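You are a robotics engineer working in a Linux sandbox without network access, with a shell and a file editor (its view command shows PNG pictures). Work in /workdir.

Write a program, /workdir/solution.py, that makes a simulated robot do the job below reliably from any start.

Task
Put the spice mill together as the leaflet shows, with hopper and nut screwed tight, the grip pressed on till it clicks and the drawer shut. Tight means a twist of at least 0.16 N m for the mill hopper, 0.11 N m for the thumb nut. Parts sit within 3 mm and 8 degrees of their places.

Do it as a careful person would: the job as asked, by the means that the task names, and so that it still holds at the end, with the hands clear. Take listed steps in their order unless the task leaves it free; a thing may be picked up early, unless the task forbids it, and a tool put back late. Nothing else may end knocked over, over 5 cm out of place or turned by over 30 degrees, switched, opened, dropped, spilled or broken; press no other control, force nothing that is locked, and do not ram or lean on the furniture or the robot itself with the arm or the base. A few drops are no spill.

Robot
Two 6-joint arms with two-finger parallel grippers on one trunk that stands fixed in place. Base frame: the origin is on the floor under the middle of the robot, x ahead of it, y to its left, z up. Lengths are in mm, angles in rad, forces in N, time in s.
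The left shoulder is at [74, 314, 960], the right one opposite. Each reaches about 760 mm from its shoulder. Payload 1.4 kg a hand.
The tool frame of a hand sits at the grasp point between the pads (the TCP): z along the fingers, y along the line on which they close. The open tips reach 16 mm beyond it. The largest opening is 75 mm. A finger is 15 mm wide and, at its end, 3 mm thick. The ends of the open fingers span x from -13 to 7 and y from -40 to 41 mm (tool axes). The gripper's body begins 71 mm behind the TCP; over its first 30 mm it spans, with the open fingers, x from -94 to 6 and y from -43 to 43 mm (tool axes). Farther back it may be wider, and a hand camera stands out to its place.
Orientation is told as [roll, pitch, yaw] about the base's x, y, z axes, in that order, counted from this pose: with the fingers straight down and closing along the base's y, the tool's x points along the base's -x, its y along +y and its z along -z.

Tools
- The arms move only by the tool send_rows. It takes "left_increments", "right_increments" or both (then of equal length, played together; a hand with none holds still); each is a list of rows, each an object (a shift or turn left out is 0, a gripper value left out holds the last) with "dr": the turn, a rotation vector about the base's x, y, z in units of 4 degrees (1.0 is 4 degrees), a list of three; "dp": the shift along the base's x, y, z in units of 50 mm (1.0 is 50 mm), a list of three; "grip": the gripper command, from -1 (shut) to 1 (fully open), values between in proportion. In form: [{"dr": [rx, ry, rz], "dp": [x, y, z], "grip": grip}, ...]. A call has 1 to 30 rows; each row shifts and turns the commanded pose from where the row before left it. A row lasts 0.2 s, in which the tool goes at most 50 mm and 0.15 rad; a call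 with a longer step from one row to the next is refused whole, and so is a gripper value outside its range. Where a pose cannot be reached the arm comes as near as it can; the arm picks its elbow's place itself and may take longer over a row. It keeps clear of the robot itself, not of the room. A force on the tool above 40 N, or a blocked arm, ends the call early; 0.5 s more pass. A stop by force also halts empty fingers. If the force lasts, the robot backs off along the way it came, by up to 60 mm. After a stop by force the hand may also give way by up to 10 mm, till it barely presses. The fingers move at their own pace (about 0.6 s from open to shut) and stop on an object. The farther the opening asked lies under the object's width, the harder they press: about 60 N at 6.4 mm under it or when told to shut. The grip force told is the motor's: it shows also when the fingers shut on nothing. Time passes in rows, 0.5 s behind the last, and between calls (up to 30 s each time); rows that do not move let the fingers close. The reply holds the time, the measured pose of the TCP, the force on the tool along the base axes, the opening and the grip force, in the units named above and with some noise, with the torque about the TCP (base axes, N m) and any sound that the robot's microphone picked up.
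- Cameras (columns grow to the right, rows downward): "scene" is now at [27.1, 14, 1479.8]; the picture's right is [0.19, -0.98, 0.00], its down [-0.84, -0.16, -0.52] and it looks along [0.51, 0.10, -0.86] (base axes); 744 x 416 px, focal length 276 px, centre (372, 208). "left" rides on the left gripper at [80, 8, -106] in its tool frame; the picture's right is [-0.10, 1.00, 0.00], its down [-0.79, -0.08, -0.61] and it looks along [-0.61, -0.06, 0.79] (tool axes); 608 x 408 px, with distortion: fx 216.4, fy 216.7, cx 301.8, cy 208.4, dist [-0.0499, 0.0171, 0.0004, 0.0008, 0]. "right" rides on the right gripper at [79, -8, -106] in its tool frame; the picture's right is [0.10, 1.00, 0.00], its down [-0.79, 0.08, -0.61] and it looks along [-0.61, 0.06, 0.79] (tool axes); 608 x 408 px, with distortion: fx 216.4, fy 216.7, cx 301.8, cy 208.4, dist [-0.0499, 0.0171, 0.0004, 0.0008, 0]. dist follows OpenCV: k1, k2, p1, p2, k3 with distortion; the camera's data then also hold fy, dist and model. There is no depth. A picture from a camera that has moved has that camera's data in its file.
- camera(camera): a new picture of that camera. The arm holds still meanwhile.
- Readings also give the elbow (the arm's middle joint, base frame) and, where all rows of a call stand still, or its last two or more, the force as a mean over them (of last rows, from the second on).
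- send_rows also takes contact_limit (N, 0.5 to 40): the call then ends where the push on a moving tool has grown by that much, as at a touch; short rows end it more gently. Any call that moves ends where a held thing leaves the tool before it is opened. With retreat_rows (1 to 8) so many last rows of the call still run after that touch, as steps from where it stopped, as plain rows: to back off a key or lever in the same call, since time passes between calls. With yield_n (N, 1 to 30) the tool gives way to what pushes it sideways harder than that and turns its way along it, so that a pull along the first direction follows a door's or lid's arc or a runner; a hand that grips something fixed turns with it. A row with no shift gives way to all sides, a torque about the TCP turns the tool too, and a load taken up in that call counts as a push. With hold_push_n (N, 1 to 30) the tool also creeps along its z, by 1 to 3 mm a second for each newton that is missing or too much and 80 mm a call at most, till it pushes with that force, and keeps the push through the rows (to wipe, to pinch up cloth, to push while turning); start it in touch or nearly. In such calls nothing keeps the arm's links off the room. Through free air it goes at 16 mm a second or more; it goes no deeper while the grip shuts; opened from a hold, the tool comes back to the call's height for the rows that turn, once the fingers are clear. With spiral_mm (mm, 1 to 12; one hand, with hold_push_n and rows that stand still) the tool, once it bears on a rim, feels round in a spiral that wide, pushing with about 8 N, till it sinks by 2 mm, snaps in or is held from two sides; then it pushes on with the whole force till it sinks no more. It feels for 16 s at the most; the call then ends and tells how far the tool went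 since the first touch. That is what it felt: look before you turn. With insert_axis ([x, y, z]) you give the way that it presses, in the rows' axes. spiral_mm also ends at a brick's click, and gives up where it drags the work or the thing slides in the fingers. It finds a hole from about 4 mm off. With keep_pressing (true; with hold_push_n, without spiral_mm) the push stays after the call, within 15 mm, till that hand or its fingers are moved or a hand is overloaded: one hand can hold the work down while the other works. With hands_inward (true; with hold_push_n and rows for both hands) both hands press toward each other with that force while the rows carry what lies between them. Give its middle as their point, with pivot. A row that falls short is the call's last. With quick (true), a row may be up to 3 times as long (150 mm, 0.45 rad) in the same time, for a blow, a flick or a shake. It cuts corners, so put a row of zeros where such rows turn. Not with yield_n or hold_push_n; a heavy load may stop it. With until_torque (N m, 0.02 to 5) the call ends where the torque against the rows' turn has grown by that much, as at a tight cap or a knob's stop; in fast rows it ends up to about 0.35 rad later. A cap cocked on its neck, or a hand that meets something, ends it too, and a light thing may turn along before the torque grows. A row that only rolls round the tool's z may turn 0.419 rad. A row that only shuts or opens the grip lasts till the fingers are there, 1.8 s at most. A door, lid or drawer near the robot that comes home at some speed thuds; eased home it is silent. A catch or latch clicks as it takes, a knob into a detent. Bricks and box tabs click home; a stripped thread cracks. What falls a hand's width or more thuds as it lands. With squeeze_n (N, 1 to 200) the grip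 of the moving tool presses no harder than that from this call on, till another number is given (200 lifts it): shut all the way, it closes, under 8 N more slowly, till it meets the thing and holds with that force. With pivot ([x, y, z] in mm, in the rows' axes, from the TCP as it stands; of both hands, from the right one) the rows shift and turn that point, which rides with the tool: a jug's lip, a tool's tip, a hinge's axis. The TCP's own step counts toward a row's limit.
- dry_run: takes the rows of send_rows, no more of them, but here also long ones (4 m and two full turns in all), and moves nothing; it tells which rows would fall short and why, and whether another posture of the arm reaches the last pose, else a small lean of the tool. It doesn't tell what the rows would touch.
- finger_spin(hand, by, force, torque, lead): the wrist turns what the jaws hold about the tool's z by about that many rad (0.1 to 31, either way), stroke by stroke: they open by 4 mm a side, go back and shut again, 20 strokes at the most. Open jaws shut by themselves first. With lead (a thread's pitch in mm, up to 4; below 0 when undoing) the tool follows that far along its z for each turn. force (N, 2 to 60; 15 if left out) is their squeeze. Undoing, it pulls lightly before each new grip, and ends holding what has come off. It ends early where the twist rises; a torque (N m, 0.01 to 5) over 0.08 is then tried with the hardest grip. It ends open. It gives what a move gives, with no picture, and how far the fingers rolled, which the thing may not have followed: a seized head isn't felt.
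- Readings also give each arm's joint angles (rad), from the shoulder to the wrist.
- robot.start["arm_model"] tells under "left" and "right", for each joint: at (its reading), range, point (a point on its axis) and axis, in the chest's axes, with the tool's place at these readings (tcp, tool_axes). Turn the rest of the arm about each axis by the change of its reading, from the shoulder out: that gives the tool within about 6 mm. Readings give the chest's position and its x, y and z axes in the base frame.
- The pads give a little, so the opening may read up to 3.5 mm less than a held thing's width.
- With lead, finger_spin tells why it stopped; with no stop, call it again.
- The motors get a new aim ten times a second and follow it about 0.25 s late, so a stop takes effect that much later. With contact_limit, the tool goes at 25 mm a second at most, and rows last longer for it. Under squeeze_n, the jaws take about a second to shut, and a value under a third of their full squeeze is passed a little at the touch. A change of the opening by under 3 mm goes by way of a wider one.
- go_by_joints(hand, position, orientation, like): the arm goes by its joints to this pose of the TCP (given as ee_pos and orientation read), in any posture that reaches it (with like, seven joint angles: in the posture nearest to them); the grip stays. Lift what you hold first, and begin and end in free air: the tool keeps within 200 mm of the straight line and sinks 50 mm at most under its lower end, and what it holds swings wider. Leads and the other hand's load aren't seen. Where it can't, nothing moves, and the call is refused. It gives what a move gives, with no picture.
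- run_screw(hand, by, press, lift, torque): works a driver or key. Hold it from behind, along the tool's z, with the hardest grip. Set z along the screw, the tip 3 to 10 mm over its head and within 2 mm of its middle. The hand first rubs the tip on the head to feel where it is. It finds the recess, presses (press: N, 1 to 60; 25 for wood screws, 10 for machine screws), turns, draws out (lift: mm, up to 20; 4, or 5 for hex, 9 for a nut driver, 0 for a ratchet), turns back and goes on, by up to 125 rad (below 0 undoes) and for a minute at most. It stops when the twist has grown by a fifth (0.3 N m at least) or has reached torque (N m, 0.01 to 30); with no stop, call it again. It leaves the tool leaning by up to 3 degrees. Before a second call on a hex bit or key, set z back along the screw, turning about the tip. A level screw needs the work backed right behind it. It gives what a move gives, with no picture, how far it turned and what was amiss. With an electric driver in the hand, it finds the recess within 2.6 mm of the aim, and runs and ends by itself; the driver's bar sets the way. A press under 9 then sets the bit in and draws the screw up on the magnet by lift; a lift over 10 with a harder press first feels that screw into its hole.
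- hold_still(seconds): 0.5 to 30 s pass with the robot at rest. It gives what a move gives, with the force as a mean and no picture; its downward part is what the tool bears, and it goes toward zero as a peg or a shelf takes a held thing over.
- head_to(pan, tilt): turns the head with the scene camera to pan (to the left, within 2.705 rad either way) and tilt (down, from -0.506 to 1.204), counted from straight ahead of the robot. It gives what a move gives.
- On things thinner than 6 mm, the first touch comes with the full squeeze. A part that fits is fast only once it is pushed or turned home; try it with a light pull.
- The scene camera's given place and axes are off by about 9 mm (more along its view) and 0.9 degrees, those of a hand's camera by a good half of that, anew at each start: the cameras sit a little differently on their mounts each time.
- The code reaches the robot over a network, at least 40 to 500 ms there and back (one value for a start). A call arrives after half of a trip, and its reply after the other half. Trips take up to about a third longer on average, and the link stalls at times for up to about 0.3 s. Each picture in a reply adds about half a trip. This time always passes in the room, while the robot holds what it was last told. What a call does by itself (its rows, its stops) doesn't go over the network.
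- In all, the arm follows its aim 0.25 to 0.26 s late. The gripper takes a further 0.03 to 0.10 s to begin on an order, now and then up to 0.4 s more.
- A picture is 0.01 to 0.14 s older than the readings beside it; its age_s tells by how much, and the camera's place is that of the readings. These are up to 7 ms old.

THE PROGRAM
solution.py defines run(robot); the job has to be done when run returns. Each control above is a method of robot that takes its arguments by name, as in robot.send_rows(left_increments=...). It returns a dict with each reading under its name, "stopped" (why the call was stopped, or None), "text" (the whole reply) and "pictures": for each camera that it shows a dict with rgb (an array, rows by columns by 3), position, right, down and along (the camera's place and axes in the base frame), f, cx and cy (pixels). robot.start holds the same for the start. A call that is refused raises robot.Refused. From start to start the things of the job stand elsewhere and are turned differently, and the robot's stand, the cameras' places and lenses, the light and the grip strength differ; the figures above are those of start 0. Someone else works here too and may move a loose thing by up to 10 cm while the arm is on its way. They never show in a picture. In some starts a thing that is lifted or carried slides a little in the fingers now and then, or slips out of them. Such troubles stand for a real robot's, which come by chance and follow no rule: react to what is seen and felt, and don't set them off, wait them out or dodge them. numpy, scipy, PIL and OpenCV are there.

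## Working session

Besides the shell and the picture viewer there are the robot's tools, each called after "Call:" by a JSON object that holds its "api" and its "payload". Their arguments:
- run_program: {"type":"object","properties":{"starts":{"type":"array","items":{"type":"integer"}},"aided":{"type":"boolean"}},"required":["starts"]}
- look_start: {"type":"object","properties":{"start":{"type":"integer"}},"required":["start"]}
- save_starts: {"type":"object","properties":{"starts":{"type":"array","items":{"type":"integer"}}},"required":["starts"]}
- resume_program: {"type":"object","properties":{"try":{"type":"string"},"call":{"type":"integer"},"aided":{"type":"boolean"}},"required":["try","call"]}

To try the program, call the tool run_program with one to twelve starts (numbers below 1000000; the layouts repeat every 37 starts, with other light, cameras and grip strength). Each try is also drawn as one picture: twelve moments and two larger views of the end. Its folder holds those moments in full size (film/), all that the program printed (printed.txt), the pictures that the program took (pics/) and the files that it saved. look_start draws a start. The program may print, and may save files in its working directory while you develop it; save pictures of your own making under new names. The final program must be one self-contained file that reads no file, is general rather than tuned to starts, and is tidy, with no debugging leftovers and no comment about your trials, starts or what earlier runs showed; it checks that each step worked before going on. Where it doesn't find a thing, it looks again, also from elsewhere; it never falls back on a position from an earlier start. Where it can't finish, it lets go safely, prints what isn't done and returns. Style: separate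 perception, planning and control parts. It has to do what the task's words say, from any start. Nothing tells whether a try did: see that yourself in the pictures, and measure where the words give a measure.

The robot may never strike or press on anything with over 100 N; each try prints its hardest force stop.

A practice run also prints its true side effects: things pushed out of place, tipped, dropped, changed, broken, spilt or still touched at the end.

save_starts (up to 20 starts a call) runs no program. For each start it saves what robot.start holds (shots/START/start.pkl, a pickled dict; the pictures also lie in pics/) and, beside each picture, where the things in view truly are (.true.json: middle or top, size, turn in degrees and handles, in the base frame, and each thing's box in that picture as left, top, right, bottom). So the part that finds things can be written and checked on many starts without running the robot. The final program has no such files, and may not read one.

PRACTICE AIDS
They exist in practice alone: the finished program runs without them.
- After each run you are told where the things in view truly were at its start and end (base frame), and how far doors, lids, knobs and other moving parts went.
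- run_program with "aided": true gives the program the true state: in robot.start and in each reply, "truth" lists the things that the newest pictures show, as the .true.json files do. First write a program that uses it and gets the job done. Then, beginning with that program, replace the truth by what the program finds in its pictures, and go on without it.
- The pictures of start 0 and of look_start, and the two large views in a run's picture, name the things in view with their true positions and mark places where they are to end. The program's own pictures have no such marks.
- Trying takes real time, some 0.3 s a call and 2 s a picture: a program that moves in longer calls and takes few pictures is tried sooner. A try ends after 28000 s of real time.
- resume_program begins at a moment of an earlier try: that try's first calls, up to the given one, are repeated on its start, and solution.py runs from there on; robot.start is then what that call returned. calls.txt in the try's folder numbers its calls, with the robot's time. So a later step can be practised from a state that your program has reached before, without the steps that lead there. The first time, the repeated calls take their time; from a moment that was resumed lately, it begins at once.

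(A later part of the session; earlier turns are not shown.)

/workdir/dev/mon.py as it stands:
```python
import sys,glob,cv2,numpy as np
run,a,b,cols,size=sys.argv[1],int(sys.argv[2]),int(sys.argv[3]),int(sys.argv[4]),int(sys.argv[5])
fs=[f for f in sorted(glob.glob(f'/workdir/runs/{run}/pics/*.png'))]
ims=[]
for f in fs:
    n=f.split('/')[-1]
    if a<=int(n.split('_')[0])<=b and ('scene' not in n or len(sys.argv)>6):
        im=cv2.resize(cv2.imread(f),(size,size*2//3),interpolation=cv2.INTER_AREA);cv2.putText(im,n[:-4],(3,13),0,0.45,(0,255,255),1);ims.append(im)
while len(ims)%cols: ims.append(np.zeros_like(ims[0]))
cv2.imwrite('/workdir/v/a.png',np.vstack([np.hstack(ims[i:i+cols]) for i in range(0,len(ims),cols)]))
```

Call:
{"api": "run_program", "payload": {"starts": [1032,1033,1034,1035,1036,1037,1038,1039,1040,1041,1042,1043], "aided": false}}

```text
start 1032: the program ran to its end; ended at 1114 s after 502 calls; force stops 0; side effects: none; picture: runs/042_start1032/film.png
truly, at the start (base frame, mm): spice mill case middle [434.0, -75.0, 796.0], turned -90.0 degrees; spice drawer middle [299.0, -404.0, 772.0], turned -58.0 degrees; ring burr middle [537.0, 228.0, 764.0], turned -179.0 degrees; burr spindle middle [479.0, 85.0, 814.0], turned -90.0 degrees; hopper cover middle [301.0, 231.0, 762.0], turned 132.0 degrees; thrust collar middle [289.0, -29.0, 757.0], turned 156.0 degrees; mill crank middle [462.0, -410.0, 757.0], turned -180.0 degrees; mill hopper middle [398.0, 145.0, 777.0], turned -91.0 degrees; thumb nut middle [474.0, -225.0, 762.0], turned -103.0 degrees; crank grip middle [269.0, -120.0, 771.0], turned -159.0 degrees; pastry board middle [389.0, -75.0, 753.0], turned -90.0 degrees; mill leaflet middle [698.0,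 -75.0, 873.0], turned -87.0 degrees
truly, at the end (base frame, mm): spice mill case middle [434.0, -75.0, 796.0], turned -90.0 degrees; spice drawer middle [417.0, -75.0, 786.0], turned -90.0 degrees; hopper cover middle [439.0, -76.0, 885.0], turned 108.0 degrees; thrust collar middle [440.0, -77.0, 901.0], turned -180.0 degrees; mill crank middle [441.0, -112.0, 921.0], turned -88.0 degrees; mill hopper middle [439.0, -75.0, 854.0], turned -117.0 degrees; thumb nut middle [440.0, -78.0, 933.0], turned 172.0 degrees; crank grip middle [442.0, -148.0, 936.0], turned -169.0 degrees
The spice mill is put together.

start 1033: the program ran to its end; ended at 1017 s after 463 calls; force stops 0; side effects: none; picture: runs/042_start1033/film.png
truly, at the start (base frame, mm): spice mill case middle [434.0, 66.0, 796.0], turned -90.0 degrees; spice drawer middle [345.0, -87.0, 774.0], turned -127.0 degrees; ring burr middle [356.0, 224.0, 764.0], turned -45.0 degrees; burr spindle middle [479.0, 226.0, 814.0], turned -90.0 degrees; hopper cover middle [260.0, 127.0, 762.0], turned 33.0 degrees; thrust collar middle [403.0, 283.0, 757.0], turned -172.0 degrees; mill crank middle [434.0, -272.0, 754.0], turned -172.0 degrees; mill hopper middle [473.0, 370.0, 777.0], turned -138.0 degrees; thumb nut middle [344.0, -289.0, 750.0], turned 134.0 degrees; crank grip middle [472.0, -204.0, 771.0], turned 177.0 degrees
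truly, at the end (base frame, mm): spice mill case middle [433.0, 66.0, 796.0], turned -91.0 degrees; spice drawer middle [415.0, 66.0, 786.0], turned -91.0 degrees; hopper cover middle [438.0, 65.0, 885.0], turned -169.0 degrees; thrust collar middle [438.0, 65.0, 901.0], turned 155.0 degrees; mill crank middle [438.0, 29.0, 921.0], turned -90.0 degrees; mill hopper middle [438.0, 66.0, 854.0], turned -171.0 degrees; thumb nut middle [438.0, 63.0, 933.0], turned 63.0 degrees; crank grip middle [438.0, -7.0, 936.0], turned -103.0 degrees
Trying again: the drawer slipped out of the fingers.
The spice mill is put together.

start 1034: the program ran to its end; ended at 937 s after 425 calls; force stops 0; side effects: none; picture: runs/042_start1034/film.png
truly, at the start (base frame, mm): spice mill case middle [435.0, 61.0, 796.0], turned -90.0 degrees; spice drawer middle [320.0, -86.0, 774.0], turned -160.0 degrees; ring burr middle [477.0, 397.0, 758.0], turned 53.0 degrees; burr spindle middle [481.0, 221.0, 814.0], turned -90.0 degrees; hopper cover middle [299.0, 138.0, 762.0], turned 57.0 degrees; thrust collar middle [568.0, 352.0, 754.0], turned 25.0 degrees; mill crank middle [509.0, -231.0, 766.0], turned -170.0 degrees; mill hopper middle [421.0, 332.0, 777.0], turned -90.0 degrees; thumb nut middle [289.0, -238.0, 762.0], turned 52.0 degrees; crank grip middle [389.0, -269.0, 759.0], turned -93.0 degrees; pastry board middle [390.0, 62.0, 753.0], turned -90.0 degrees
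truly, at the end (base frame, mm): spice mill case middle [435.0, 61.0, 796.0], turned -91.0 degrees; spice drawer middle [417.0, 61.0, 786.0], turned -90.0 degrees; hopper cover middle [440.0, 61.0, 885.0], turned 41.0 degrees; thrust collar middle [440.0, 60.0, 901.0], turned 27.0 degrees; mill crank middle [440.0, 25.0, 921.0], turned -91.0 degrees; mill hopper middle [440.0, 61.0, 854.0], turned -126.0 degrees; thumb nut middle [440.0, 59.0, 933.0], turned -28.0 degrees; crank grip middle [439.0, -11.0, 936.0], turned -24.0 degrees
Trying again: the cover slipped out of the fingers.
The spice mill is put together.

start 1035: the program ran to its end; ended at 975 s after 475 calls; force stops 0; side effects: none; picture: runs/042_start1035/film.png
truly, at the start (base frame, mm): spice mill case middle [505.0, -4.0, 796.0], turned -90.0 degrees; spice drawer middle [407.0, -154.0, 774.0], turned -145.0 degrees; ring burr middle [380.0, 305.0, 764.0], turned -161.0 degrees; burr spindle middle [550.0, 156.0, 814.0], turned -90.0 degrees; hopper cover middle [357.0, 80.0, 762.0], turned -180.0 degrees; thrust collar middle [556.0, 297.0, 757.0], turned -26.0 degrees; mill crank middle [525.0, -339.0, 763.0], turned -73.0 degrees; mill hopper middle [473.0, 193.0, 777.0], turned 153.0 degrees; thumb nut middle [325.0, -251.0, 762.0], turned -1.0 degrees; crank grip middle [546.0, -188.0, 771.0], turned 116.0 degrees; pastry board middle [460.0, -4.0, 753.0], turned -90.0 degrees
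truly, at the end (base frame, mm): spice mill case middle [505.0, -4.0, 796.0], turned -90.0 degrees; spice drawer middle [487.0, -4.0, 786.0], turned -90.0 degrees; hopper cover middle [510.0, -5.0, 885.0], turned 168.0 degrees; thrust collar middle [510.0, -6.0, 901.0], turned -133.0 degrees; mill crank middle [510.0, -41.0, 921.0], turned -90.0 degrees; mill hopper middle [510.0, -4.0, 854.0], turned 144.0 degrees; thumb nut middle [510.0, -7.0, 933.0], turned -81.0 degrees; crank grip middle [511.0, -77.0, 936.0], turned -175.0 degrees
The spice mill is put together.

start 1036: the program ran to its end; ended at 886 s after 455 calls; force stops 0; side effects: none; picture: runs/042_start1036/film.png
truly, at the start (base frame, mm): spice mill case middle [469.0, 102.0, 796.0], turned -90.0 degrees; spice drawer middle [375.0, -104.0, 774.0], turned 106.0 degrees; ring burr middle [568.0, 323.0, 764.0], turned 32.0 degrees; burr spindle middle [514.0, 262.0, 814.0], turned -90.0 degrees; hopper cover middle [573.0, 419.0, 762.0], turned 40.0 degrees; thrust collar middle [273.0, 277.0, 757.0], turned -122.0 degrees; mill crank middle [427.0, -213.0, 766.0], turned 162.0 degrees; mill hopper middle [397.0, 443.0, 772.0], turned -97.0 degrees; thumb nut middle [500.0, -77.0, 762.0], turned 115.0 degrees; crank grip middle [585.0, -146.0, 771.0], turned -167.0 degrees
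truly, at the end (base frame, mm): spice mill case middle [470.0, 102.0, 796.0], turned -90.0 degrees; spice drawer middle [453.0, 102.0, 786.0], turned -90.0 degrees; hopper cover middle [475.0, 101.0, 885.0], turned 21.0 degrees; thrust collar middle [475.0, 101.0, 901.0], turned -63.0 degrees; mill crank middle [476.0, 65.0, 921.0], turned -88.0 degrees; mill hopper middle [475.0, 102.0, 854.0], turned 143.0 degrees; thumb nut middle [475.0, 99.0, 933.0], turned -7.0 degrees; crank grip middle [478.0, 29.0, 936.0], turned -87.0 degrees
The spice mill is put together.

start 1037: the program ran to its end; ended at 936 s after 440 calls; force stops 0; side effects: none; picture: runs/042_start1037/film.png
truly, at the start (base frame, mm): spice mill case middle [469.0, 173.0, 796.0], turned -90.0 degrees; spice drawer middle [340.0, 23.0, 774.0], turned -90.0 degrees; ring burr middle [424.0, 320.0, 764.0], turned 58.0 degrees; burr spindle middle [514.0, 333.0, 814.0], turned -90.0 degrees; hopper cover middle [321.0, 482.0, 762.0], turned 175.0 degrees; thrust collar middle [361.0, 301.0, 757.0], turned -175.0 degrees; mill crank middle [507.0, -33.0, 766.0], turned -167.0 degrees; mill hopper middle [435.0, 429.0, 777.0], turned -70.0 degrees; thumb nut middle [346.0, 238.0, 762.0], turned -39.0 degrees; crank grip middle [310.0, -142.0, 771.0], turned 152.0 degrees; pastry board middle [424.0, 173.0, 753.0], turned -90.0 degrees
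truly, at the end (base frame, mm): spice mill case middle [470.0, 173.0, 796.0], turned -91.0 degrees; spice drawer middle [453.0, 173.0, 786.0], turned -91.0 degrees; hopper cover middle [475.0, 172.0, 885.0], turned 94.0 degrees; thrust collar middle [475.0, 172.0, 901.0], turned 147.0 degrees; mill crank middle [475.0, 136.0, 921.0], turned -91.0 degrees; mill hopper middle [475.0, 173.0, 854.0], turned -109.0 degrees; thumb nut middle [475.0, 170.0, 933.0], turned -118.0 degrees; crank grip middle [474.0, 100.0, 936.0], turned 130.0 degrees
The spice mill is put together.

start 1038: the program ran to its end; ended at 1257 s after 586 calls; force stops 0; side effects: none; picture: runs/042_start1038/film.png
truly, at the start (base frame, mm): spice mill case middle [511.0, -76.0, 796.0], turned -89.0 degrees; spice drawer middle [357.0, -409.0, 772.0], turned -40.0 degrees; ring burr middle [349.0, 216.0, 764.0], turned 104.0 degrees; burr spindle middle [554.0, 84.0, 814.0], turned -89.0 degrees; hopper cover middle [356.0, -29.0, 762.0], turned -137.0 degrees; thrust collar middle [471.0, 181.0, 757.0], turned 30.0 degrees; mill crank middle [576.0, -267.0, 766.0], turned 106.0 degrees; mill hopper middle [433.0, 104.0, 777.0], turned 144.0 degrees; thumb nut middle [343.0, -117.0, 762.0], turned -56.0 degrees; crank grip middle [464.0, -304.0, 771.0], turned -83.0 degrees; pastry board middle [466.0, -77.0, 753.0], turned -89.0 degrees
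truly, at the end (base frame, mm): spice mill case middle [512.0, -76.0, 796.0], turned -89.0 degrees; spice drawer middle [494.0, -77.0, 786.0], turned -89.0 degrees; hopper cover middle [517.0, -77.0, 885.0], turned -161.0 degrees; thrust collar middle [517.0, -78.0, 901.0], turned -9.0 degrees; mill crank middle [517.0, -113.0, 921.0], turned -90.0 degrees; mill hopper middle [517.0, -76.0, 854.0], turned 132.0 degrees; thumb nut middle [517.0, -79.0, 933.0], turned -153.0 degrees; crank grip middle [517.0, -149.0, 936.0], turned -29.0 degrees
Trying again: the drawer slipped out of the fingers.
The spice mill is put together.

start 1039: the program ran to its end; ended at 938 s after 437 calls; force stops 1, the hardest at 40 N; side effects: none; picture: runs/042_start1039/film.png
truly, at the start (base frame, mm): spice mill case middle [399.0, 102.0, 796.0], turned -90.0 degrees; spice drawer middle [300.0, -2.0, 774.0], turned -133.0 degrees; ring burr middle [249.0, 407.0, 764.0], turned 163.0 degrees; burr spindle middle [444.0, 262.0, 814.0], turned -90.0 degrees; hopper cover middle [421.0, 350.0, 762.0], turned 121.0 degrees; thrust collar middle [245.0, 223.0, 757.0], turned 159.0 degrees; mill crank middle [429.0, -68.0, 766.0], turned 27.0 degrees; mill hopper middle [294.0, 352.0, 777.0], turned 48.0 degrees; thumb nut middle [390.0, -218.0, 762.0], turned -57.0 degrees; crank grip middle [243.0, -30.0, 771.0], turned 26.0 degrees; pastry board middle [354.0, 102.0, 753.0], turned -90.0 degrees; mill leaflet middle [658.0, 102.0, 873.0], turned -90.0 degrees
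truly, at the end (base frame, mm): spice mill case middle [398.0, 101.0, 796.0], turned -91.0 degrees; spice drawer middle [380.0, 101.0, 786.0], turned -90.0 degrees; burr spindle middle [403.0, 100.0, 877.0], turned 172.0 degrees; hopper cover middle [403.0, 101.0, 885.0], turned 89.0 degrees; thrust collar middle [403.0, 100.0, 901.0], turned 125.0 degrees; mill crank middle [404.0, 65.0, 921.0], turned -90.0 degrees; mill hopper middle [403.0, 101.0, 854.0], turned -42.0 degrees; thumb nut middle [403.0, 99.0, 933.0], turned 171.0 degrees; crank grip middle [404.0, 29.0, 937.0], turned 25.0 degrees
Trying again: the left arm stopped: stopped in row 5 (left hand): the force on the tool passed its limit at 40 N (the readings are from after the stop); the commanded pose is now the measured one.
The spice mill is put together.

start 1040: the program ran to its end; ended at 834 s after 306 calls; force stops 0; side effects: none; picture: runs/042_start1040/film.png
truly, at the start (base frame, mm): spice mill case middle [469.0, 31.0, 796.0], turned -90.0 degrees; spice drawer middle [355.0, -150.0, 774.0], turned 75.0 degrees; ring burr middle [508.0, 340.0, 764.0], turned 40.0 degrees; burr spindle middle [514.0, 191.0, 814.0], turned -90.0 degrees; hopper cover middle [355.0, 175.0, 762.0], turned -13.0 degrees; thrust collar middle [508.0, 424.0, 746.0], turned 37.0 degrees; mill crank middle [571.0, -189.0, 766.0], turned 155.0 degrees; mill hopper middle [431.0, 238.0, 777.0], turned -107.0 degrees; thumb nut middle [462.0, -284.0, 762.0], turned 68.0 degrees; crank grip middle [467.0, -212.0, 771.0], turned 178.0 degrees; pastry board middle [424.0, 31.0, 753.0], turned -90.0 degrees
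truly, at the end (base frame, mm): spice mill case middle [469.0, 31.0, 796.0], turned -90.0 degrees; spice drawer middle [452.0, 31.0, 786.0], turned -90.0 degrees; burr spindle middle [475.0, 30.0, 876.0], turned -105.0 degrees; hopper cover middle [475.0, 31.0, 885.0], turned -23.0 degrees; thrust collar middle [475.0, 30.0, 901.0], turned -2.0 degrees; mill crank middle [578.0, -111.0, 760.0], turned 152.0 degrees; mill hopper middle [474.0, 31.0, 854.0], turned -128.0 degrees; thumb nut middle [462.0, -284.0, 762.0], turned 68.0 degrees; crank grip middle [467.0, -212.0, 771.0], turned 178.0 degrees
Trying again: the crank slipped out of the fingers.
Trying again: there is no way to take the crank where it seems to lie.
Trying again: there is no way to take the crank where it seems to lie.
Trying again: there is no way to take the crank where it seems to lie.
Trying again: there is no way to take the crank where it seems to lie.
Trying again: there is no way to take the crank where it seems to lie.
Trying again: there is no way to take the crank where it seems to lie.
Trying again: there is no way to take the crank where it seems to lie.
Not finished: too many setbacks. Not done: crank, thumb nut, grip.

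start 1041: the program ran to its end; ended at 1050 s after 453 calls; force stops 0; side effects: none; picture: runs/042_start1041/film.png
truly, at the start (base frame, mm): spice mill case middle [511.0, 63.0, 796.0], turned -90.0 degrees; spice drawer middle [407.0, -132.0, 774.0], turned 38.0 degrees; ring burr middle [593.0, 373.0, 764.0], turned -164.0 degrees; burr spindle middle [556.0, 223.0, 814.0], turned -90.0 degrees; hopper cover middle [346.0, 176.0, 762.0], turned -34.0 degrees; thrust collar middle [452.0, 416.0, 746.0], turned 90.0 degrees; mill crank middle [544.0, -128.0, 766.0], turned -176.0 degrees; mill hopper middle [512.0, 303.0, 777.0], turned -65.0 degrees; thumb nut middle [531.0, -240.0, 762.0], turned -118.0 degrees; crank grip middle [360.0, -197.0, 771.0], turned -139.0 degrees; pastry board middle [466.0, 63.0, 753.0], turned -90.0 degrees
truly, at the end (base frame, mm): spice mill case middle [511.0, 63.0, 796.0], turned -90.0 degrees; spice drawer middle [494.0, 63.0, 786.0], turned -90.0 degrees; burr spindle middle [517.0, 62.0, 877.0], turned -98.0 degrees; hopper cover middle [516.0, 62.0, 885.0], turned -46.0 degrees; thrust collar middle [516.0, 62.0, 901.0], turned -8.0 degrees; mill crank middle [516.0, 26.0, 921.0], turned -90.0 degrees; mill hopper middle [516.0, 63.0, 854.0], turned -92.0 degrees; thumb nut middle [516.0, 60.0, 933.0], turned 80.0 degrees; crank grip middle [516.0, -10.0, 936.0], turned -128.0 degrees
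Trying again: the drawer slipped out of the fingers.
The spice mill is put together.

start 1042: the program ran to its end; ended at 939 s after 440 calls; force stops 0; side effects: none; picture: runs/042_start1042/film.png
truly, at the start (base frame, mm): spice mill case middle [505.0, 66.0, 796.0], turned -90.0 degrees; spice drawer middle [375.0, -84.0, 774.0], turned -90.0 degrees; ring burr middle [337.0, 370.0, 764.0], turned 163.0 degrees; burr spindle middle [550.0, 226.0, 814.0], turned -90.0 degrees; hopper cover middle [385.0, 172.0, 762.0], turned 27.0 degrees; thrust collar middle [492.0, 396.0, 752.0], turned -45.0 degrees; mill crank middle [525.0, -127.0, 766.0], turned -161.0 degrees; mill hopper middle [448.0, 239.0, 777.0], turned 149.0 degrees; thumb nut middle [381.0, -276.0, 750.0], turned 51.0 degrees; crank grip middle [506.0, -221.0, 771.0], turned -141.0 degrees; pastry board middle [460.0, 66.0, 753.0], turned -90.0 degrees
truly, at the end (base frame, mm): spice mill case middle [505.0, 66.0, 796.0], turned -90.0 degrees; spice drawer middle [487.0, 66.0, 786.0], turned -90.0 degrees; burr spindle middle [510.0, 66.0, 877.0], turned -99.0 degrees; hopper cover middle [510.0, 66.0, 885.0], turned 21.0 degrees; thrust collar middle [510.0, 65.0, 901.0], turned -180.0 degrees; mill crank middle [509.0, 30.0, 921.0], turned -91.0 degrees; mill hopper middle [510.0, 66.0, 854.0], turned 130.0 degrees; thumb nut middle [510.0, 64.0, 933.0], turned -100.0 degrees; crank grip middle [509.0, -6.0, 936.0], turned -71.0 degrees
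The spice mill is put together.

start 1043: the program ran to its end; ended at 1106 s after 528 calls; force stops 0; side effects: none; picture: runs/042_start1043/film.png
truly, at the start (base frame, mm): spice mill case middle [469.0, 31.0, 796.0], turned -90.0 degrees; spice drawer middle [507.0, -304.0, 772.0], turned 130.0 degrees; ring burr middle [292.0, 268.0, 764.0], turned -51.0 degrees; burr spindle middle [514.0, 191.0, 814.0], turned -90.0 degrees; hopper cover middle [464.0, 365.0, 758.0], turned 100.0 degrees; thrust collar middle [377.0, 358.0, 753.0], turned -28.0 degrees; mill crank middle [329.0, 96.0, 766.0], turned 54.0 degrees; mill hopper middle [366.0, 221.0, 777.0], turned 166.0 degrees; thumb nut middle [337.0, -301.0, 750.0], turned -35.0 degrees; crank grip middle [424.0, -167.0, 771.0], turned -19.0 degrees; pastry board middle [424.0, 31.0, 753.0], turned -90.0 degrees
truly, at the end (base frame, mm): spice mill case middle [470.0, 31.0, 796.0], turned -90.0 degrees; spice drawer middle [452.0, 31.0, 786.0], turned -90.0 degrees; hopper cover middle [475.0, 30.0, 885.0], turned -19.0 degrees; thrust collar middle [475.0, 30.0, 901.0], turned -127.0 degrees; mill crank middle [475.0, -6.0, 921.0], turned -89.0 degrees; mill hopper middle [475.0, 31.0, 854.0], turned -174.0 degrees; thumb nut middle [475.0, 28.0, 933.0], turned 172.0 degrees; crank grip middle [475.0, -42.0, 936.0], turned 26.0 degrees
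Trying again: the fingers met something on their way down.
The spice mill is put together.
```

View /workdir/runs/042_start1040/film.png

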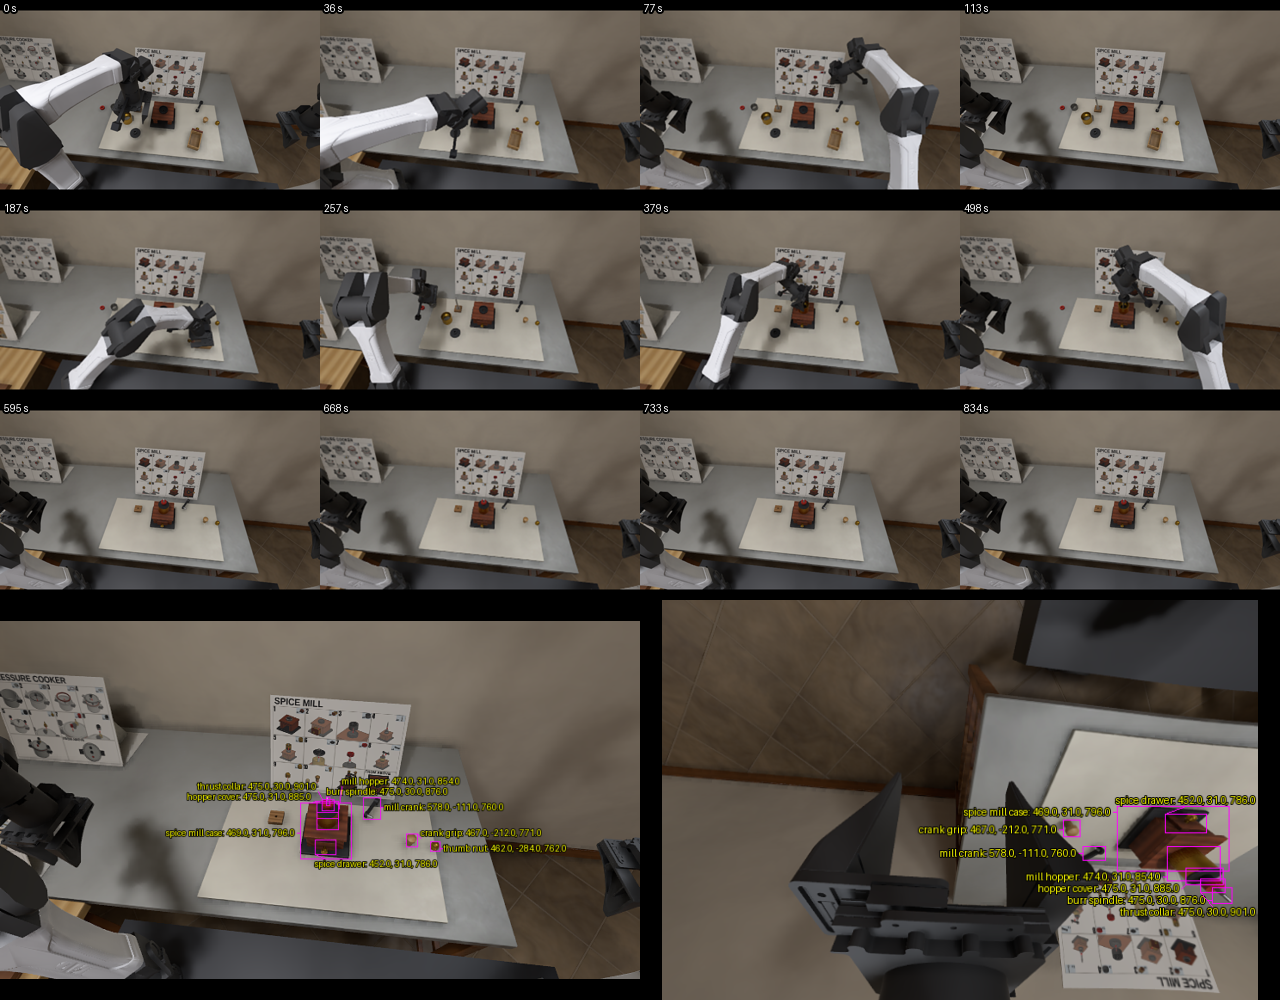

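```bash
cd /workdir; ls runs/042_start1040 runs/042_start1040/pics | head -120 | tr '\n' ' '; sed -n 235,310p runs/042_start1040/calls.txt | cut -c1-160; grep -n -i "limit" runs/042_start1039/calls.txt | cut -c1-300
```

```text
runs/042_start1040: calls.txt film film.png pics printed.txt solution.py  runs/042_start1040/pics: 000_left.json 000_left.png 000_right.json 000_right.png 000_scene.json 000_scene.png 004_scene.json 004_scene.png 007_left.json 007_left.png 011_left.json 011_left.png 015_left.json 015_left.png 019_left.json 019_left.png 023_left.json 023_left.png 027_right.json 027_right.png 032_right.json 032_right.png 036_right.json 036_right.png 040_right.json 040_right.png 044_right.json 044_right.png 049_left.json 049_left.png 051_left.json 051_left.png 055_right.json 055_right.png 058_right.json 058_right.png 060_scene.json 060_scene.png 061_scene.json 061_scene.png 064_right.json 064_right.png 071_right.json 071_right.png 078_scene.json 078_scene.png 081_left.json 081_left.png 091_left.json 091_left.png 093_left.json 093_left.png 104_left.json 104_left.png 115_scene.json 115_scene.png 118_left.json 118_left.png 127_left.json 127_left.png 134_left.json 134_left.png 137_scene.json 137_scene.png 141_left.json 141_left.png 151_left.json 151_left.png 156_left.json 156_left.png 160_scene.json 160_scene.png 163_left.json 163_left.png 172_left.json 172_left.png 179_left.json 179_left.png 226_scene.json 226_scene.png 230_right.json 230_right.png 240_right.json 240_right.png 242_right.json 242_right.png 249_right.json 249_right.png 253_scene.json 253_scene.png 256_left.json 256_left.png 265_left.json 265_left.png 273_left.json 273_left.png 277_scene.json 277_scene.png 280_right.json 280_right.png 291_scene.json 291_scene.png 294_right.json 294_right.png 297_right.json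 297_right.png 300_right.json 300_right.png 304_scene.json 304_scene.png 306_right.json 235 554.1 s send_rows
236 554.5 s camera
237 556.3 s send_rows
238 558.6 s send_rows
239 563.2 s send_rows
240 563.6 s camera
241 569.0 s send_rows
242 573.7 s send_rows
243 574.1 s camera
244 577.0 s send_rows
245 578.3 s send_rows
246 580.6 s send_rows
247 581.9 s send_rows
248 583.6 s send_rows
249 587.1 s send_rows
250 588.4 s send_rows
251 590.1 s send_rows
252 594.6 s send_rows
253 595.0 s camera
254 598.0 s send_rows
255 603.3 s send_rows
256 603.6 s camera
257 606.4 s send_rows
258 608.1 s send_rows
259 608.5 s camera
260 610.9 s send_rows
261 612.9 s send_rows
262 613.2 s camera
263 629.6 s send_rows
264 634.2 s send_rows
265 634.6 s camera
266 640.7 s send_rows
267 641.1 s camera
268 644.1 s send_rows
269 644.5 s camera
270 663.3 s send_rows
271 668.0 s send_rows
272 668.4 s camera
273 674.7 s send_rows
274 675.0 s camera
275 678.1 s send_rows
276 678.5 s camera
277 695.5 s send_rows
278 700.2 s send_rows
279 700.6 s camera
280 706.6 s send_rows
281 707.0 s camera
282 710.0 s send_rows
283 710.5 s camera
284 728.2 s send_rows
285 732.9 s send_rows
286 733.2 s camera
287 739.3 s send_rows
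288 739.7 s camera
289 742.8 s send_rows
290 743.2 s camera
291 763.9 s send_rows
292 768.5 s send_rows
293 768.8 s camera
294 775.1 s send_rows
295 775.4 s camera
296 778.5 s send_rows
297 778.9 s camera
298 797.3 s send_rows
299 801.8 s send_rows
300 802.2 s camera
301 808.0 s send_rows
302 808.5 s camera
303 811.5 s send_rows
304 812.0 s camera
305 828.9 s send_rows
306 833.4 s send_rows
```

```bash
cd /workdir/dev; cat t_moved.py; echo -----; cat t_noplan.py; echo -----; cat t_why.py; echo ----; cat par.sh; nproc; python3 mon.py 042_start1040 291 306 3 420
```

```text
"""t_moved.py shard N : can a part that was moved by up to 10 cm be brought to the mill?"""
from t_plan import *
import sys,lib
shard=int(sys.argv[1]);N=int(sys.argv[2]);rng=np.random.default_rng(shard+int(os.environ.get('SEED',0)))
LEAN=float(os.environ.get('LEAN',0))
if LEAN: lib.LEAFLET=Shape(Hull([[x + LEAN * z, y, z] for x in (-12, 185) for y in (-221, 221) for z in (0, 292)], UNKNOWN))
CARDBODY=Shape(Hull([[x,y,z] for y in(-213,213) for x,z in((0,0),(152,262),(200,0))],CREAM))
def scene():
  while True:
    s=int(rng.integers(37));W=layout(s);p=PARTS[rng.integers(9)]
    if p is spindle: continue
    W.leaflets=[pose([rng.uniform(208,229),rng.choice([0,0,0,-20,20,-60]),-12])]
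    for o in PARTS[:PARTS.index(p)]: del W.loose[o];W.mounted[o]=o.seat
    F=W.loose.pop(p).frame
    if F[2,2]<0.99: continue
    F=shifted(F,rng.uniform(60,100)*level(rng.uniform(0,6.3)));c=apply(F,p.shape.middle)
    b,_=board_edge(W.board,c);F[2,3]=752 if b<0 else 740
    pts=apply(F,p.shape.skin(8));L=apply(inv(W.board),c)
    if b>0 and SLAB.distance(apply(inv(W.board),pts),5).min()<0: continue
    if L[0]<-195 or L[1]<-460: continue
    th=[t for t in W.things() if t[0] is not lib.LEAFLET]+[(STAND,np.eye(4)),(CARDBODY,W.board@W.leaflets[0])]
    if all(sh.distance(apply(inv(f),pts),25).min()>GAP for sh,f in th): break
  W.loose[p]=Fit(F);return s,W,p,L
GAP=float(os.environ.get('GAP',10));bad=0;t=time.time();hard=0
for n in range(N):
    s,W,p,L=scene();S=spaces(W,p)
    easy=False
    for spare in (9,4.5):
        G=grasps_of(p,spare);st=variants(p,canonical(p,W.loose[p].frame))
        if any(np.isfinite(pick_costs(sp,G,st,(0,15,45),0.75)).any() for sp in S.values()): easy=True;break
    if easy: continue
    near=[o for o,f in W.loose.items() if o not in(p,spindle) and norm(apply(f.frame,o.shape.middle)-apply(W.loose[p].frame,p.shape.middle))<130]
    S=spaces(W,p,*near)
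    if near and any(np.isfinite(pick_costs(sp,G,st,(0,15,45),0.75)).any() for sp in S.values()): hard+=1;continue
    bad+=1;print('layout',s,p.name,'board',L[:2].round(),'base',apply(W.board,L)[:2].round(),'case',apply(inv(W.case),apply(W.board,L))[:2].round(),flush=True)
print('bad',bad,'needs clearing',hard,'of',N,'%.0fs'%(time.time()-t))
-----
from rp import *
import sys
def spaces(W,d,*wo):
    ks={}
    for h,a in d['arms'].items():
        k=Kinematics(a['base'],a['given']);k.mount,k.errors=a['mount'],a['errors'];ks[h]=k
    o={'left':'right','right':'left'}
    return {h:Space(k,W.board,W.things(*wo),ks[o[h]].balls(ks[o[h]].inverse(PARKED[o[h]]),75)) for h,k in ks.items()}
if __name__=='__main__':
  for a in sys.argv[1:]:
    run,i,name=a.split(':');v,W,d=get(run,int(i));p=BY[name]
    print(a,'case',W.case[:3,3],'board',W.board[:3,3],'part',W.loose[p].frame[:3,3],'z',W.loose[p].frame[:3,2],'x',W.loose[p].frame[:3,0])
    S=spaces(W,d,p)
    for spare in (9,4.5):
        G=grasps_of(p,spare);st=variants(p,canonical(p,W.loose[p].frame))
        for h,s in S.items():
            c=pick_costs(s,G,st,(0,15,45),0.75);print(spare,h,'picks',np.isfinite(c).sum(),'of',c.size,c.min())
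        m=plan_move(S,W,p,45,S,spare=spare);print(m and (m.arm,m.mounts,m.cost,m.grasp.hold.point))
-----
from t_noplan import *
run,i,name=sys.argv[1].split(':');v,W,d=get(run,int(i));p=BY[name]
S=spaces(W,d,p);st=variants(p,canonical(p,W.loose[p].frame))
print('case yaw',np.degrees(heading(W.case[:3,0])))
for h,s in S.items():
  rows=[]
  for g in grasps_of(p,4.5):
    T=st@g.frame;pitch=np.arctan2(-T[:,2,0],-T[:,2,2]);ok=(pitch>-1)&(pitch<1.4)&(abs(T[:,2,1])<0.9)
    if not ok.any(): continue
    q=s.kin.inverse(T[ok]);sl=s.kin.slack(q);r=sl>-0.05
    if not r.any(): continue
    fl,fr=s.clearances(q[r],g.gap)
    for a in zip(pitch[ok][r],T[ok][r][:,2,1],sl[r],fl,fr): rows.append((min(a[3]+0.5,a[4]-1,(a[2]-0.04)*50),g.hold.point,np.round(a,2)))
  rows.sort(key=lambda r:-r[0])
  print(h);[print('  ',r[1:]) for r in rows[:6]]
----
cd /workdir; python3 build.py; cd dev; export OMP_NUM_THREADS=1 OPENBLAS_NUM_THREADS=1
f=$1; shift
python3 $f 0 "$@" > o1.txt 2>&1 &
python3 $f 1 "$@" > o2.txt 2>&1
wait; cat o1.txt o2.txt
2
```

View /workdir/v/a.png

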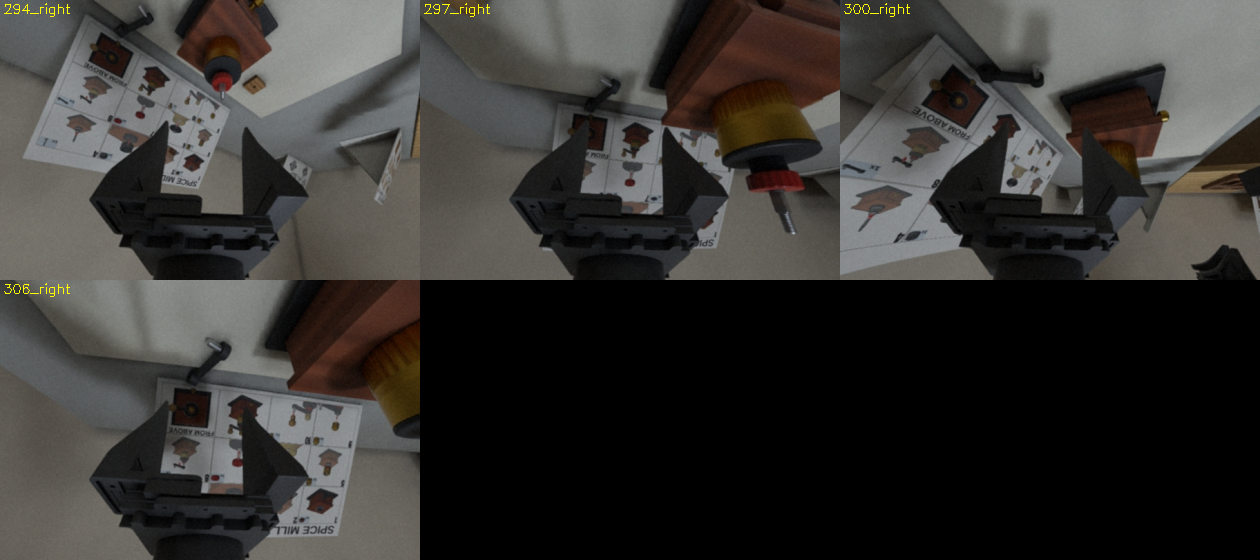

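```bash
cd /workdir/dev; cat t_plan.py; sed -n 40,301p ../src/p1_math.py
```

```text
from data import *
import json,sys
from m_fing import mount
def layout(s):
    T={}
    for c in ['scene','left','right']:
        for t in json.load(open(f'/workdir/shots/{s}/pics/000_{c}.true.json'))['things']: T[t['name']]=t
    W=World();sp=T['burr spindle']['centre'];W.board=pose([sp[0]-90,sp[1]-160,752]);c=T['spice mill case']
    W.case=pose(np.r_[c['centre'][:2],752],about(2,np.radians(c['yaw'])))@pose([0,5,0])
    W.leaflets=[pose([212,0,-12])]
    for n,p in NAMES.items():
        t=T[n];R=about(2,np.radians(t['yaw']));c=np.array(t['centre']);a=np.radians(t['tilt'])
        if t['tilt']>70: R=R@about(0,a)
        elif a: R=rot(a*np.cross(Z,board_edge(W.board,c)[1]))@R
        F=pose(c-R@p.shape.middle,R)
        if not a: F[2,3]=t['foot_top_z'][0]
        W.loose[p]=Fit(F)
    return W
K={h:Kinematics(np.array([60.,300*s,960]),mount(h)) for h,s in(('left',1),('right',-1))}
PARK={h:K[h].inverse(tool([220,500*s,1010])) for h,s in(('left',1),('right',-1))}
OTHER={'left':'right','right':'left'}
def spaces(W,*wo): return {h:Space(K[h],W.board,W.things(*wo),K[OTHER[h]].balls(PARK[OTHER[h]],75)) for h in K}
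def desc(m):
    T=m.start@m.grasp.frame
    return '%s%s(p%.0f>%.0f c%.1f)'%(m.arm[0].upper(),'' if m.mounts else '*',np.degrees(np.arctan2(-T[2,0],-T[2,2])),np.degrees(m.grasp.pitch),m.cost)
def routes(W,p,m):
    S=spaces(W)[m.arm];k=K[m.arm];a=k.inverse(shifted(m.start,HOVER*Z)@m.grasp.frame)
    r=S.route(PARK[m.arm],a,m.grasp.gap);S=spaces(W,p)[m.arm]
    b=k.inverse(shifted(m.end,(p.entry+30 if m.mounts and p is not drawer else HOVER)*Z)@m.grasp.frame)
    r2=S.route(a,b,m.grasp.hold.width,apply(inv(m.grasp.frame),p.shape.skin(15)))
    return ''.join('X' if x is None else str(len(x)) for x in(r,r2))
if __name__=='__main__':
  L=range(37) if len(sys.argv)<3 else map(int,sys.argv[2:])
  for s in list(L)[int(sys.argv[1])::2]:
    W=layout(s);o='%2d'%s;t=time.time()
    for p in PARTS[1:]:
        if W.in_lane(p.shape,W.loose[p].frame):
            m=plan_move(spaces(W,p),W,p,HOVER) or plan_move(spaces(W,p),W,p,HOVER,spare=4.5);o+=' aside:'+p.name[:3]+(desc(m) if m else '!!!')
            if m: W.loose[p]=Fit(m.end)
    for p in PARTS:
        o+=' '+p.name[:3]+':';S=spaces(W,p);G=S
        if p is crank: W.crank_turn=plan_crank_turn(S,W);o+='<%.0f>'%np.degrees(W.crank_turn)
        if p is nut:
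            room,h,F,sp=plan_steadying(S,W.case@W.mounted[crank]);o+='[%s %.0f]'%(h,room);G={h:sp} if h else S
        for k in range(4):
            m=plan_move(S,W,p,HOVER,G)
            if not m: m=plan_move(S,W,p,HOVER,G,spare=4.5);o+='n'
            if not m: o+='!!!';break
            o+=desc(m)+routes(W,p,m)
            if m.mounts: break
            F=m.end
            if abs(angle_between(F[:3,2],Z)-SIDE-0.2)<0.01: F=canonical(p,F);F=F@pose(rotation=about(0,-0.2*np.sign(F[2,1])))
            W.loose[p]=Fit(F)
        del W.loose[p];W.mounted[p]=W.seat(p)
        if p is drawer:
            S=spaces(W,p);way=drawer_way(W.case,1)@m.grasp.frame;fr=np.isfinite(S[m.arm].costs(way,75));out=88-(24,36,50)[int(fr[7])+int(fr[7:].all())];o+=' out%d'%out
            for k in range(3):
                h,g,out=plan_shutting(S,W.case,out)
                if h is None: o+=' shut!!!';break
                o+=' %s(g%.0f s%.0f p%.0f)>%.0f'%(h[0],g.gap,np.degrees(heading(-g.frame[:3,0])),np.degrees(g.pitch),out)
                if not out: break
            o+=' push'
            if os.environ.get('DR'): break
    print(o if '!' in o or 'X' in o or '<0>' not in o or len(sys.argv)>2 else o[:o.index('push')],'%.0fs'%(time.time()-t),flush=True)

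def about(axis, angles):
    """Rotation matrices about the x, y or z axis (0, 1 or 2), one for each angle."""
    i, j = (axis + 1) % 3, (axis + 2) % 3
    out = np.zeros(np.shape(angles) + (3, 3))
    out[..., axis, axis] = 1
    out[..., i, i] = out[..., j, j] = np.cos(angles)
    out[..., j, i] = np.sin(angles)
    out[..., i, j] = -out[..., j, i]
    return out


def pose(position=(0, 0, 0), rotation=np.eye(3)):
    out = np.zeros(np.broadcast_shapes(np.shape(position)[:-1], rotation.shape[:-2]) + (4, 4))
    out[..., :3, :3], out[..., :3, 3], out[..., 3, 3] = rotation, position, 1
    return out


def spun(angles):
    return pose(rotation=about(2, angles))


def inv(frame):
    return pose(-frame[:3, :3].T @ frame[:3, 3], frame[:3, :3].T)


def apply(frame, points):
    """Points taken out of a frame, or out of each of a stack of frames."""
    origin = frame[:3, 3] if frame.ndim == 2 else frame[..., None, :3, 3]
    return np.asarray(points, float) @ frame[..., :3, :3].swapaxes(-1, -2) + origin


def shifted(frame, shift):
    return pose(frame[..., :3, 3] + shift, frame[..., :3, :3])


def turned(frame, vector, centre):
    """The frame turned by a rotation vector about a point."""
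    turn = rot(vector)
    return pose(centre + turn @ (frame[:3, 3] - centre), turn @ frame[:3, :3])


def stepped(frame, step, centre):
    """The frame after a step: a shift and a turn about a point, as six numbers."""
    return shifted(turned(frame, step[3:], centre), step[:3])


def step_between(a, b, centre):
    """The step that takes frame a to frame b."""
    motion = b @ inv(a)
    return np.r_[apply(motion, centre) - centre, rotvec(motion)]


def aligned(frame, goal):
    """The frame moved onto the goal's origin and z axis with the least turn."""
    return pose(goal[:3, 3], rot(swing(frame[:3, 2], goal[:3, 2])) @ frame[:3, :3])


def revolved(frame, angles, centre):
    """The frame turned by each angle about the upright line through a point."""
    return pose(centre) @ spun(angles) @ shifted(frame, -centre)


def swing(a, b):
    """The shortest rotation vector that takes direction a to direction b."""
    axis = np.cross(a, b)
    if norm(axis) < 1e-9 and np.dot(a, b) < 0:
        return np.pi * unit(np.cross(a, X if abs(a[0]) < 0.9 else Y))
    return unit(axis) * np.arctan2(norm(axis), np.dot(a, b))


def angle_between(a, b):
    return np.arctan2(norm(np.cross(a, b)), np.dot(a, b))


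def heading(v):
    return np.arctan2(v[1], v[0])


def level(angle):
    """The horizontal unit vector with that heading."""
    return np.array([np.cos(angle), np.sin(angle), 0.0])


def wrap(angle, period=2 * np.pi):
    return (angle + period / 2) % period - period / 2


class Hull:
    """A convex solid, given by its corners."""

    def __init__(self, corners, material):
        self.corners, self.material = np.array(corners, float), material
        hull = ConvexHull(self.corners)
        self.planes = np.unique(hull.equations.round(6), axis=0)
        self.creases = []
        for i, others in enumerate(hull.neighbors):
            for j in others[others > i]:
                normals = hull.equations[[i, j], :3]
                if normals[0] @ normals[1] < 0.9999:
                    a, b = self.corners[np.intersect1d(hull.simplices[i], hull.simplices[j])]
                    self.creases.append((a, b, unit(normals.sum(0))))

    def placed(self, frame):
        return Hull(apply(frame, self.corners), self.material)

    def cast(self, eye, rays):
        """Distance and surface normal where each ray meets the solid."""
        slope = rays @ self.planes[:, :3].T
        slope[slope == 0] = 1e-12
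        t = -(self.planes[:, :3] @ eye + self.planes[:, 3]) / slope
        entries = np.where(slope < 0, t, -np.inf)
        near, far = entries.max(1), np.where(slope > 0, t, np.inf).min(1)
        return np.where((near < far) & (near > 0), near, np.inf), self.planes[entries.argmax(1), :3]

    def distance(self, points):
        return (points @ self.planes[:, :3].T + self.planes[:, 3]).max(1)

    def edges(self, eye, spacing):
        """Points on the edges, with their tangents and outward directions."""
        return [line_samples(a, b, out, spacing) for a, b, out in self.creases]


class Lathe:
    """A solid of revolution; its profile runs counter-clockwise through (radius, height)."""

    def __init__(self, profile, material, place=None):
        self.profile, self.material = np.array(profile, float), material
        self.place = np.eye(4) if place is None else place
        a, b = self.profile, np.roll(self.profile, -1, 0)
        normals = unit((b - a)[:, ::-1] * [1, -1])
        before = np.roll(normals, 1, 0)
        self.rings = [(p, unit(n + m), n, m) for p, n, m in zip(a, normals, before) if p[0] > 0]
        real = a[:, 0] + b[:, 0] > 0
        self.a, self.b, self.normals = a[real], b[real], normals[real]
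        around = np.array([level(t) for t in np.arange(16) * np.pi / 8])
        self.corners = apply(self.place, np.vstack([r * around + z * Z for r, z in a]))

    def placed(self, frame):
        return Lathe(self.profile, self.material, frame @ self.place)

    def cast(self, eye, rays):
        eye, rays = apply(inv(self.place), eye), rays @ self.place[:3, :3]
        (r0, z0), (r1, z1) = self.a.T, self.b.T
        flat = z0 == z1
        taper = (r1 - r0) / np.where(flat, 1, z1 - z0)
        radius, rise = r0 + taper * (eye[2] - z0), rays[:, 2:]
        across, toward = 1 - rise ** 2, rays[:, :2] @ eye[:2, None]
        qa, qb = across - (taper * rise) ** 2, toward - radius * taper * rise
        with np.errstate(all="ignore"):
            root = np.sqrt(qb ** 2 - qa * (eye[:2] @ eye[:2] - radius ** 2))
            t = np.stack([(-qb - root) / qa, (-qb + root) / qa])
            height = eye[2] + t * rise
            t = np.where((height - z0) * (height - z1) < 0, t, np.inf)
            t = np.where(t > 0, t, np.inf).min(0)
            plane = (z0[flat] - eye[2]) / rise
            reach = eye[:2] @ eye[:2] + plane * (2 * toward + plane * across)
            on_ring = (reach - r0[flat] ** 2) * (reach - r1[flat] ** 2) < 0
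            t[:, flat] = np.where(on_ring & (plane > 0), plane, np.inf)
        near, normal = t.min(1), self.normals[t.argmin(1)]
        radial = unit(eye[:2] + rays[:, :2] * np.minimum(near, 1e6)[:, None])
        return near, np.c_[radial * normal[:, :1], normal[:, 1]] @ self.place[:3, :3].T

    def distance(self, points):
        points = apply(inv(self.place), points)
        flat = np.c_[np.hypot(points[:, 0], points[:, 1]), points[:, 2]][:, None] - self.a
        along = self.b - self.a
        share = np.clip((flat * along).sum(2) / (along ** 2).sum(1), 0, 1)
        gaps = norm(flat - share[..., None] * along, axis=2).min(1)
        with np.errstate(all="ignore"):
            crossing = flat[..., 1] / along[:, 1]
            crossed = (crossing >= 0) & (crossing < 1) & (crossing * along[:, 0] > flat[..., 0])
        return np.where(crossed.sum(1) % 2, -gaps, gaps)

    def edges(self, eye, spacing):
        eye, found = apply(inv(self.place), eye), []
        for (r, z), out, _, _ in self.rings:
            count = max(10, int(2 * np.pi * r / spacing))
            t = (np.arange(count) + 0.5) * 2 * np.pi / count
            radial = np.c_[np.cos(t), np.sin(t), 0 * t]
            found.append((r * radial + z * Z, np.cross(Z, radial), out[0] * radial + out[1] * Z))
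        for a, b, n in zip(self.a, self.b, self.normals):
            cosine = (n @ a - n[1] * eye[2]) / (n[0] * norm(eye[:2]) + 1e-9)
            if n[0] > 0.05 and abs(cosine) < 1:
                for side in (-1, 1):
                    radial = level(heading(eye) + side * np.arccos(cosine))
                    found.append(line_samples(a[0] * radial + a[1] * Z, b[0] * radial + b[1] * Z,
                                              n[0] * radial + n[1] * Z, spacing))
        turn = self.place[:3, :3].T
        return [(apply(self.place, p), t @ turn, n @ turn) for p, t, n in found]


def line_samples(a, b, outward, spacing):
    count = int(norm(b - a) / spacing + 0.5)
    steps = (np.arange(count)[:, None] + 0.5) / max(count, 1)
    return a + steps * (b - a), np.tile(unit(b - a), (count, 1)), np.tile(outward, (count, 1))


def box(xs, ys, zs, material):
    return Hull(list(itertools.product(xs, ys, zs)), material)


class Shape:
    """A rigid thing made of solids."""

    def __init__(self, *solids):
        self.solids = solids
        self.balls = []
        for solid in solids:
            middle = (solid.corners.min(0) + solid.corners.max(0)) / 2
            self.balls.append((middle, 1.02 * norm(solid.corners - middle, axis=1).max()))
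        self.corners = np.vstack([solid.corners for solid in solids])
        self.low, self.high = self.corners.min(0), self.corners.max(0)
        self.middle = (self.low + self.high) / 2
        self.radius = norm(self.corners - self.middle, axis=1).max()
        bulk = np.bincount([solid.material for solid in solids],
                           [np.ptp(solid.corners, axis=0).prod() for solid in solids])
        self.materials, self.colour = np.flatnonzero(bulk), bulk.argmax()

    def distance(self, points, within):
        """How far the points lie outside; exact only where that is less than `within`."""
        out = np.full(len(points), np.inf)
        within = np.broadcast_to(within, out.shape)

        def close_to(corners, among):
            for axis in (2, 1, 0):
                values, margin = points[among, axis], within[among]
                among = among[(values > corners[:, axis].min() - margin)
                              & (values < corners[:, axis].max() + margin)]
            return among

        around = close_to(self.corners, np.arange(len(points)))
        for solid in self.solids if len(around) else ():
            near = close_to(solid.corners, around)
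            out[near] = np.minimum(out[near], solid.distance(points[near]))
        return out

    @functools.cache
    def skin(self, spacing):
        """Points spread over the edges of the solids, about one to a cube of this size."""
        points = np.vstack([edge[0] for solid in self.solids
                            for edge in solid.edges(1e4 * X, spacing / 2)] + [self.corners])
        points = points[np.argsort(-norm(points - self.middle, axis=1))]
        return points[np.unique((points / spacing).round(), axis=0, return_index=True)[1]]


def cast(things, rays):
    """Shoots rays from the origin at (shape, pose) pairs: distance, normal, material, thing."""
    depth, normals = np.full(len(rays), np.inf), np.zeros((len(rays), 3))
    material, owner = np.zeros(len(rays), int), np.full(len(rays), -1)
    for index, (shape, frame) in enumerate(things):
        eye, local = inv(frame)[:3, 3], rays @ frame[:3, :3]
        for solid, (middle, radius) in zip(shape.solids, shape.balls):
            to_ball = middle - eye
            near = np.flatnonzero(to_ball @ to_ball - (local @ to_ball) ** 2 < radius ** 2)
            if len(near):
                t, normal = solid.cast(eye, local[near])
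                hit = t < depth[near]
                near = near[hit]
                depth[near], normals[near] = t[hit], normal[hit] @ frame[:3, :3].T
                material[near], owner[near] = solid.material, index
    return depth, normals, material, owner
```

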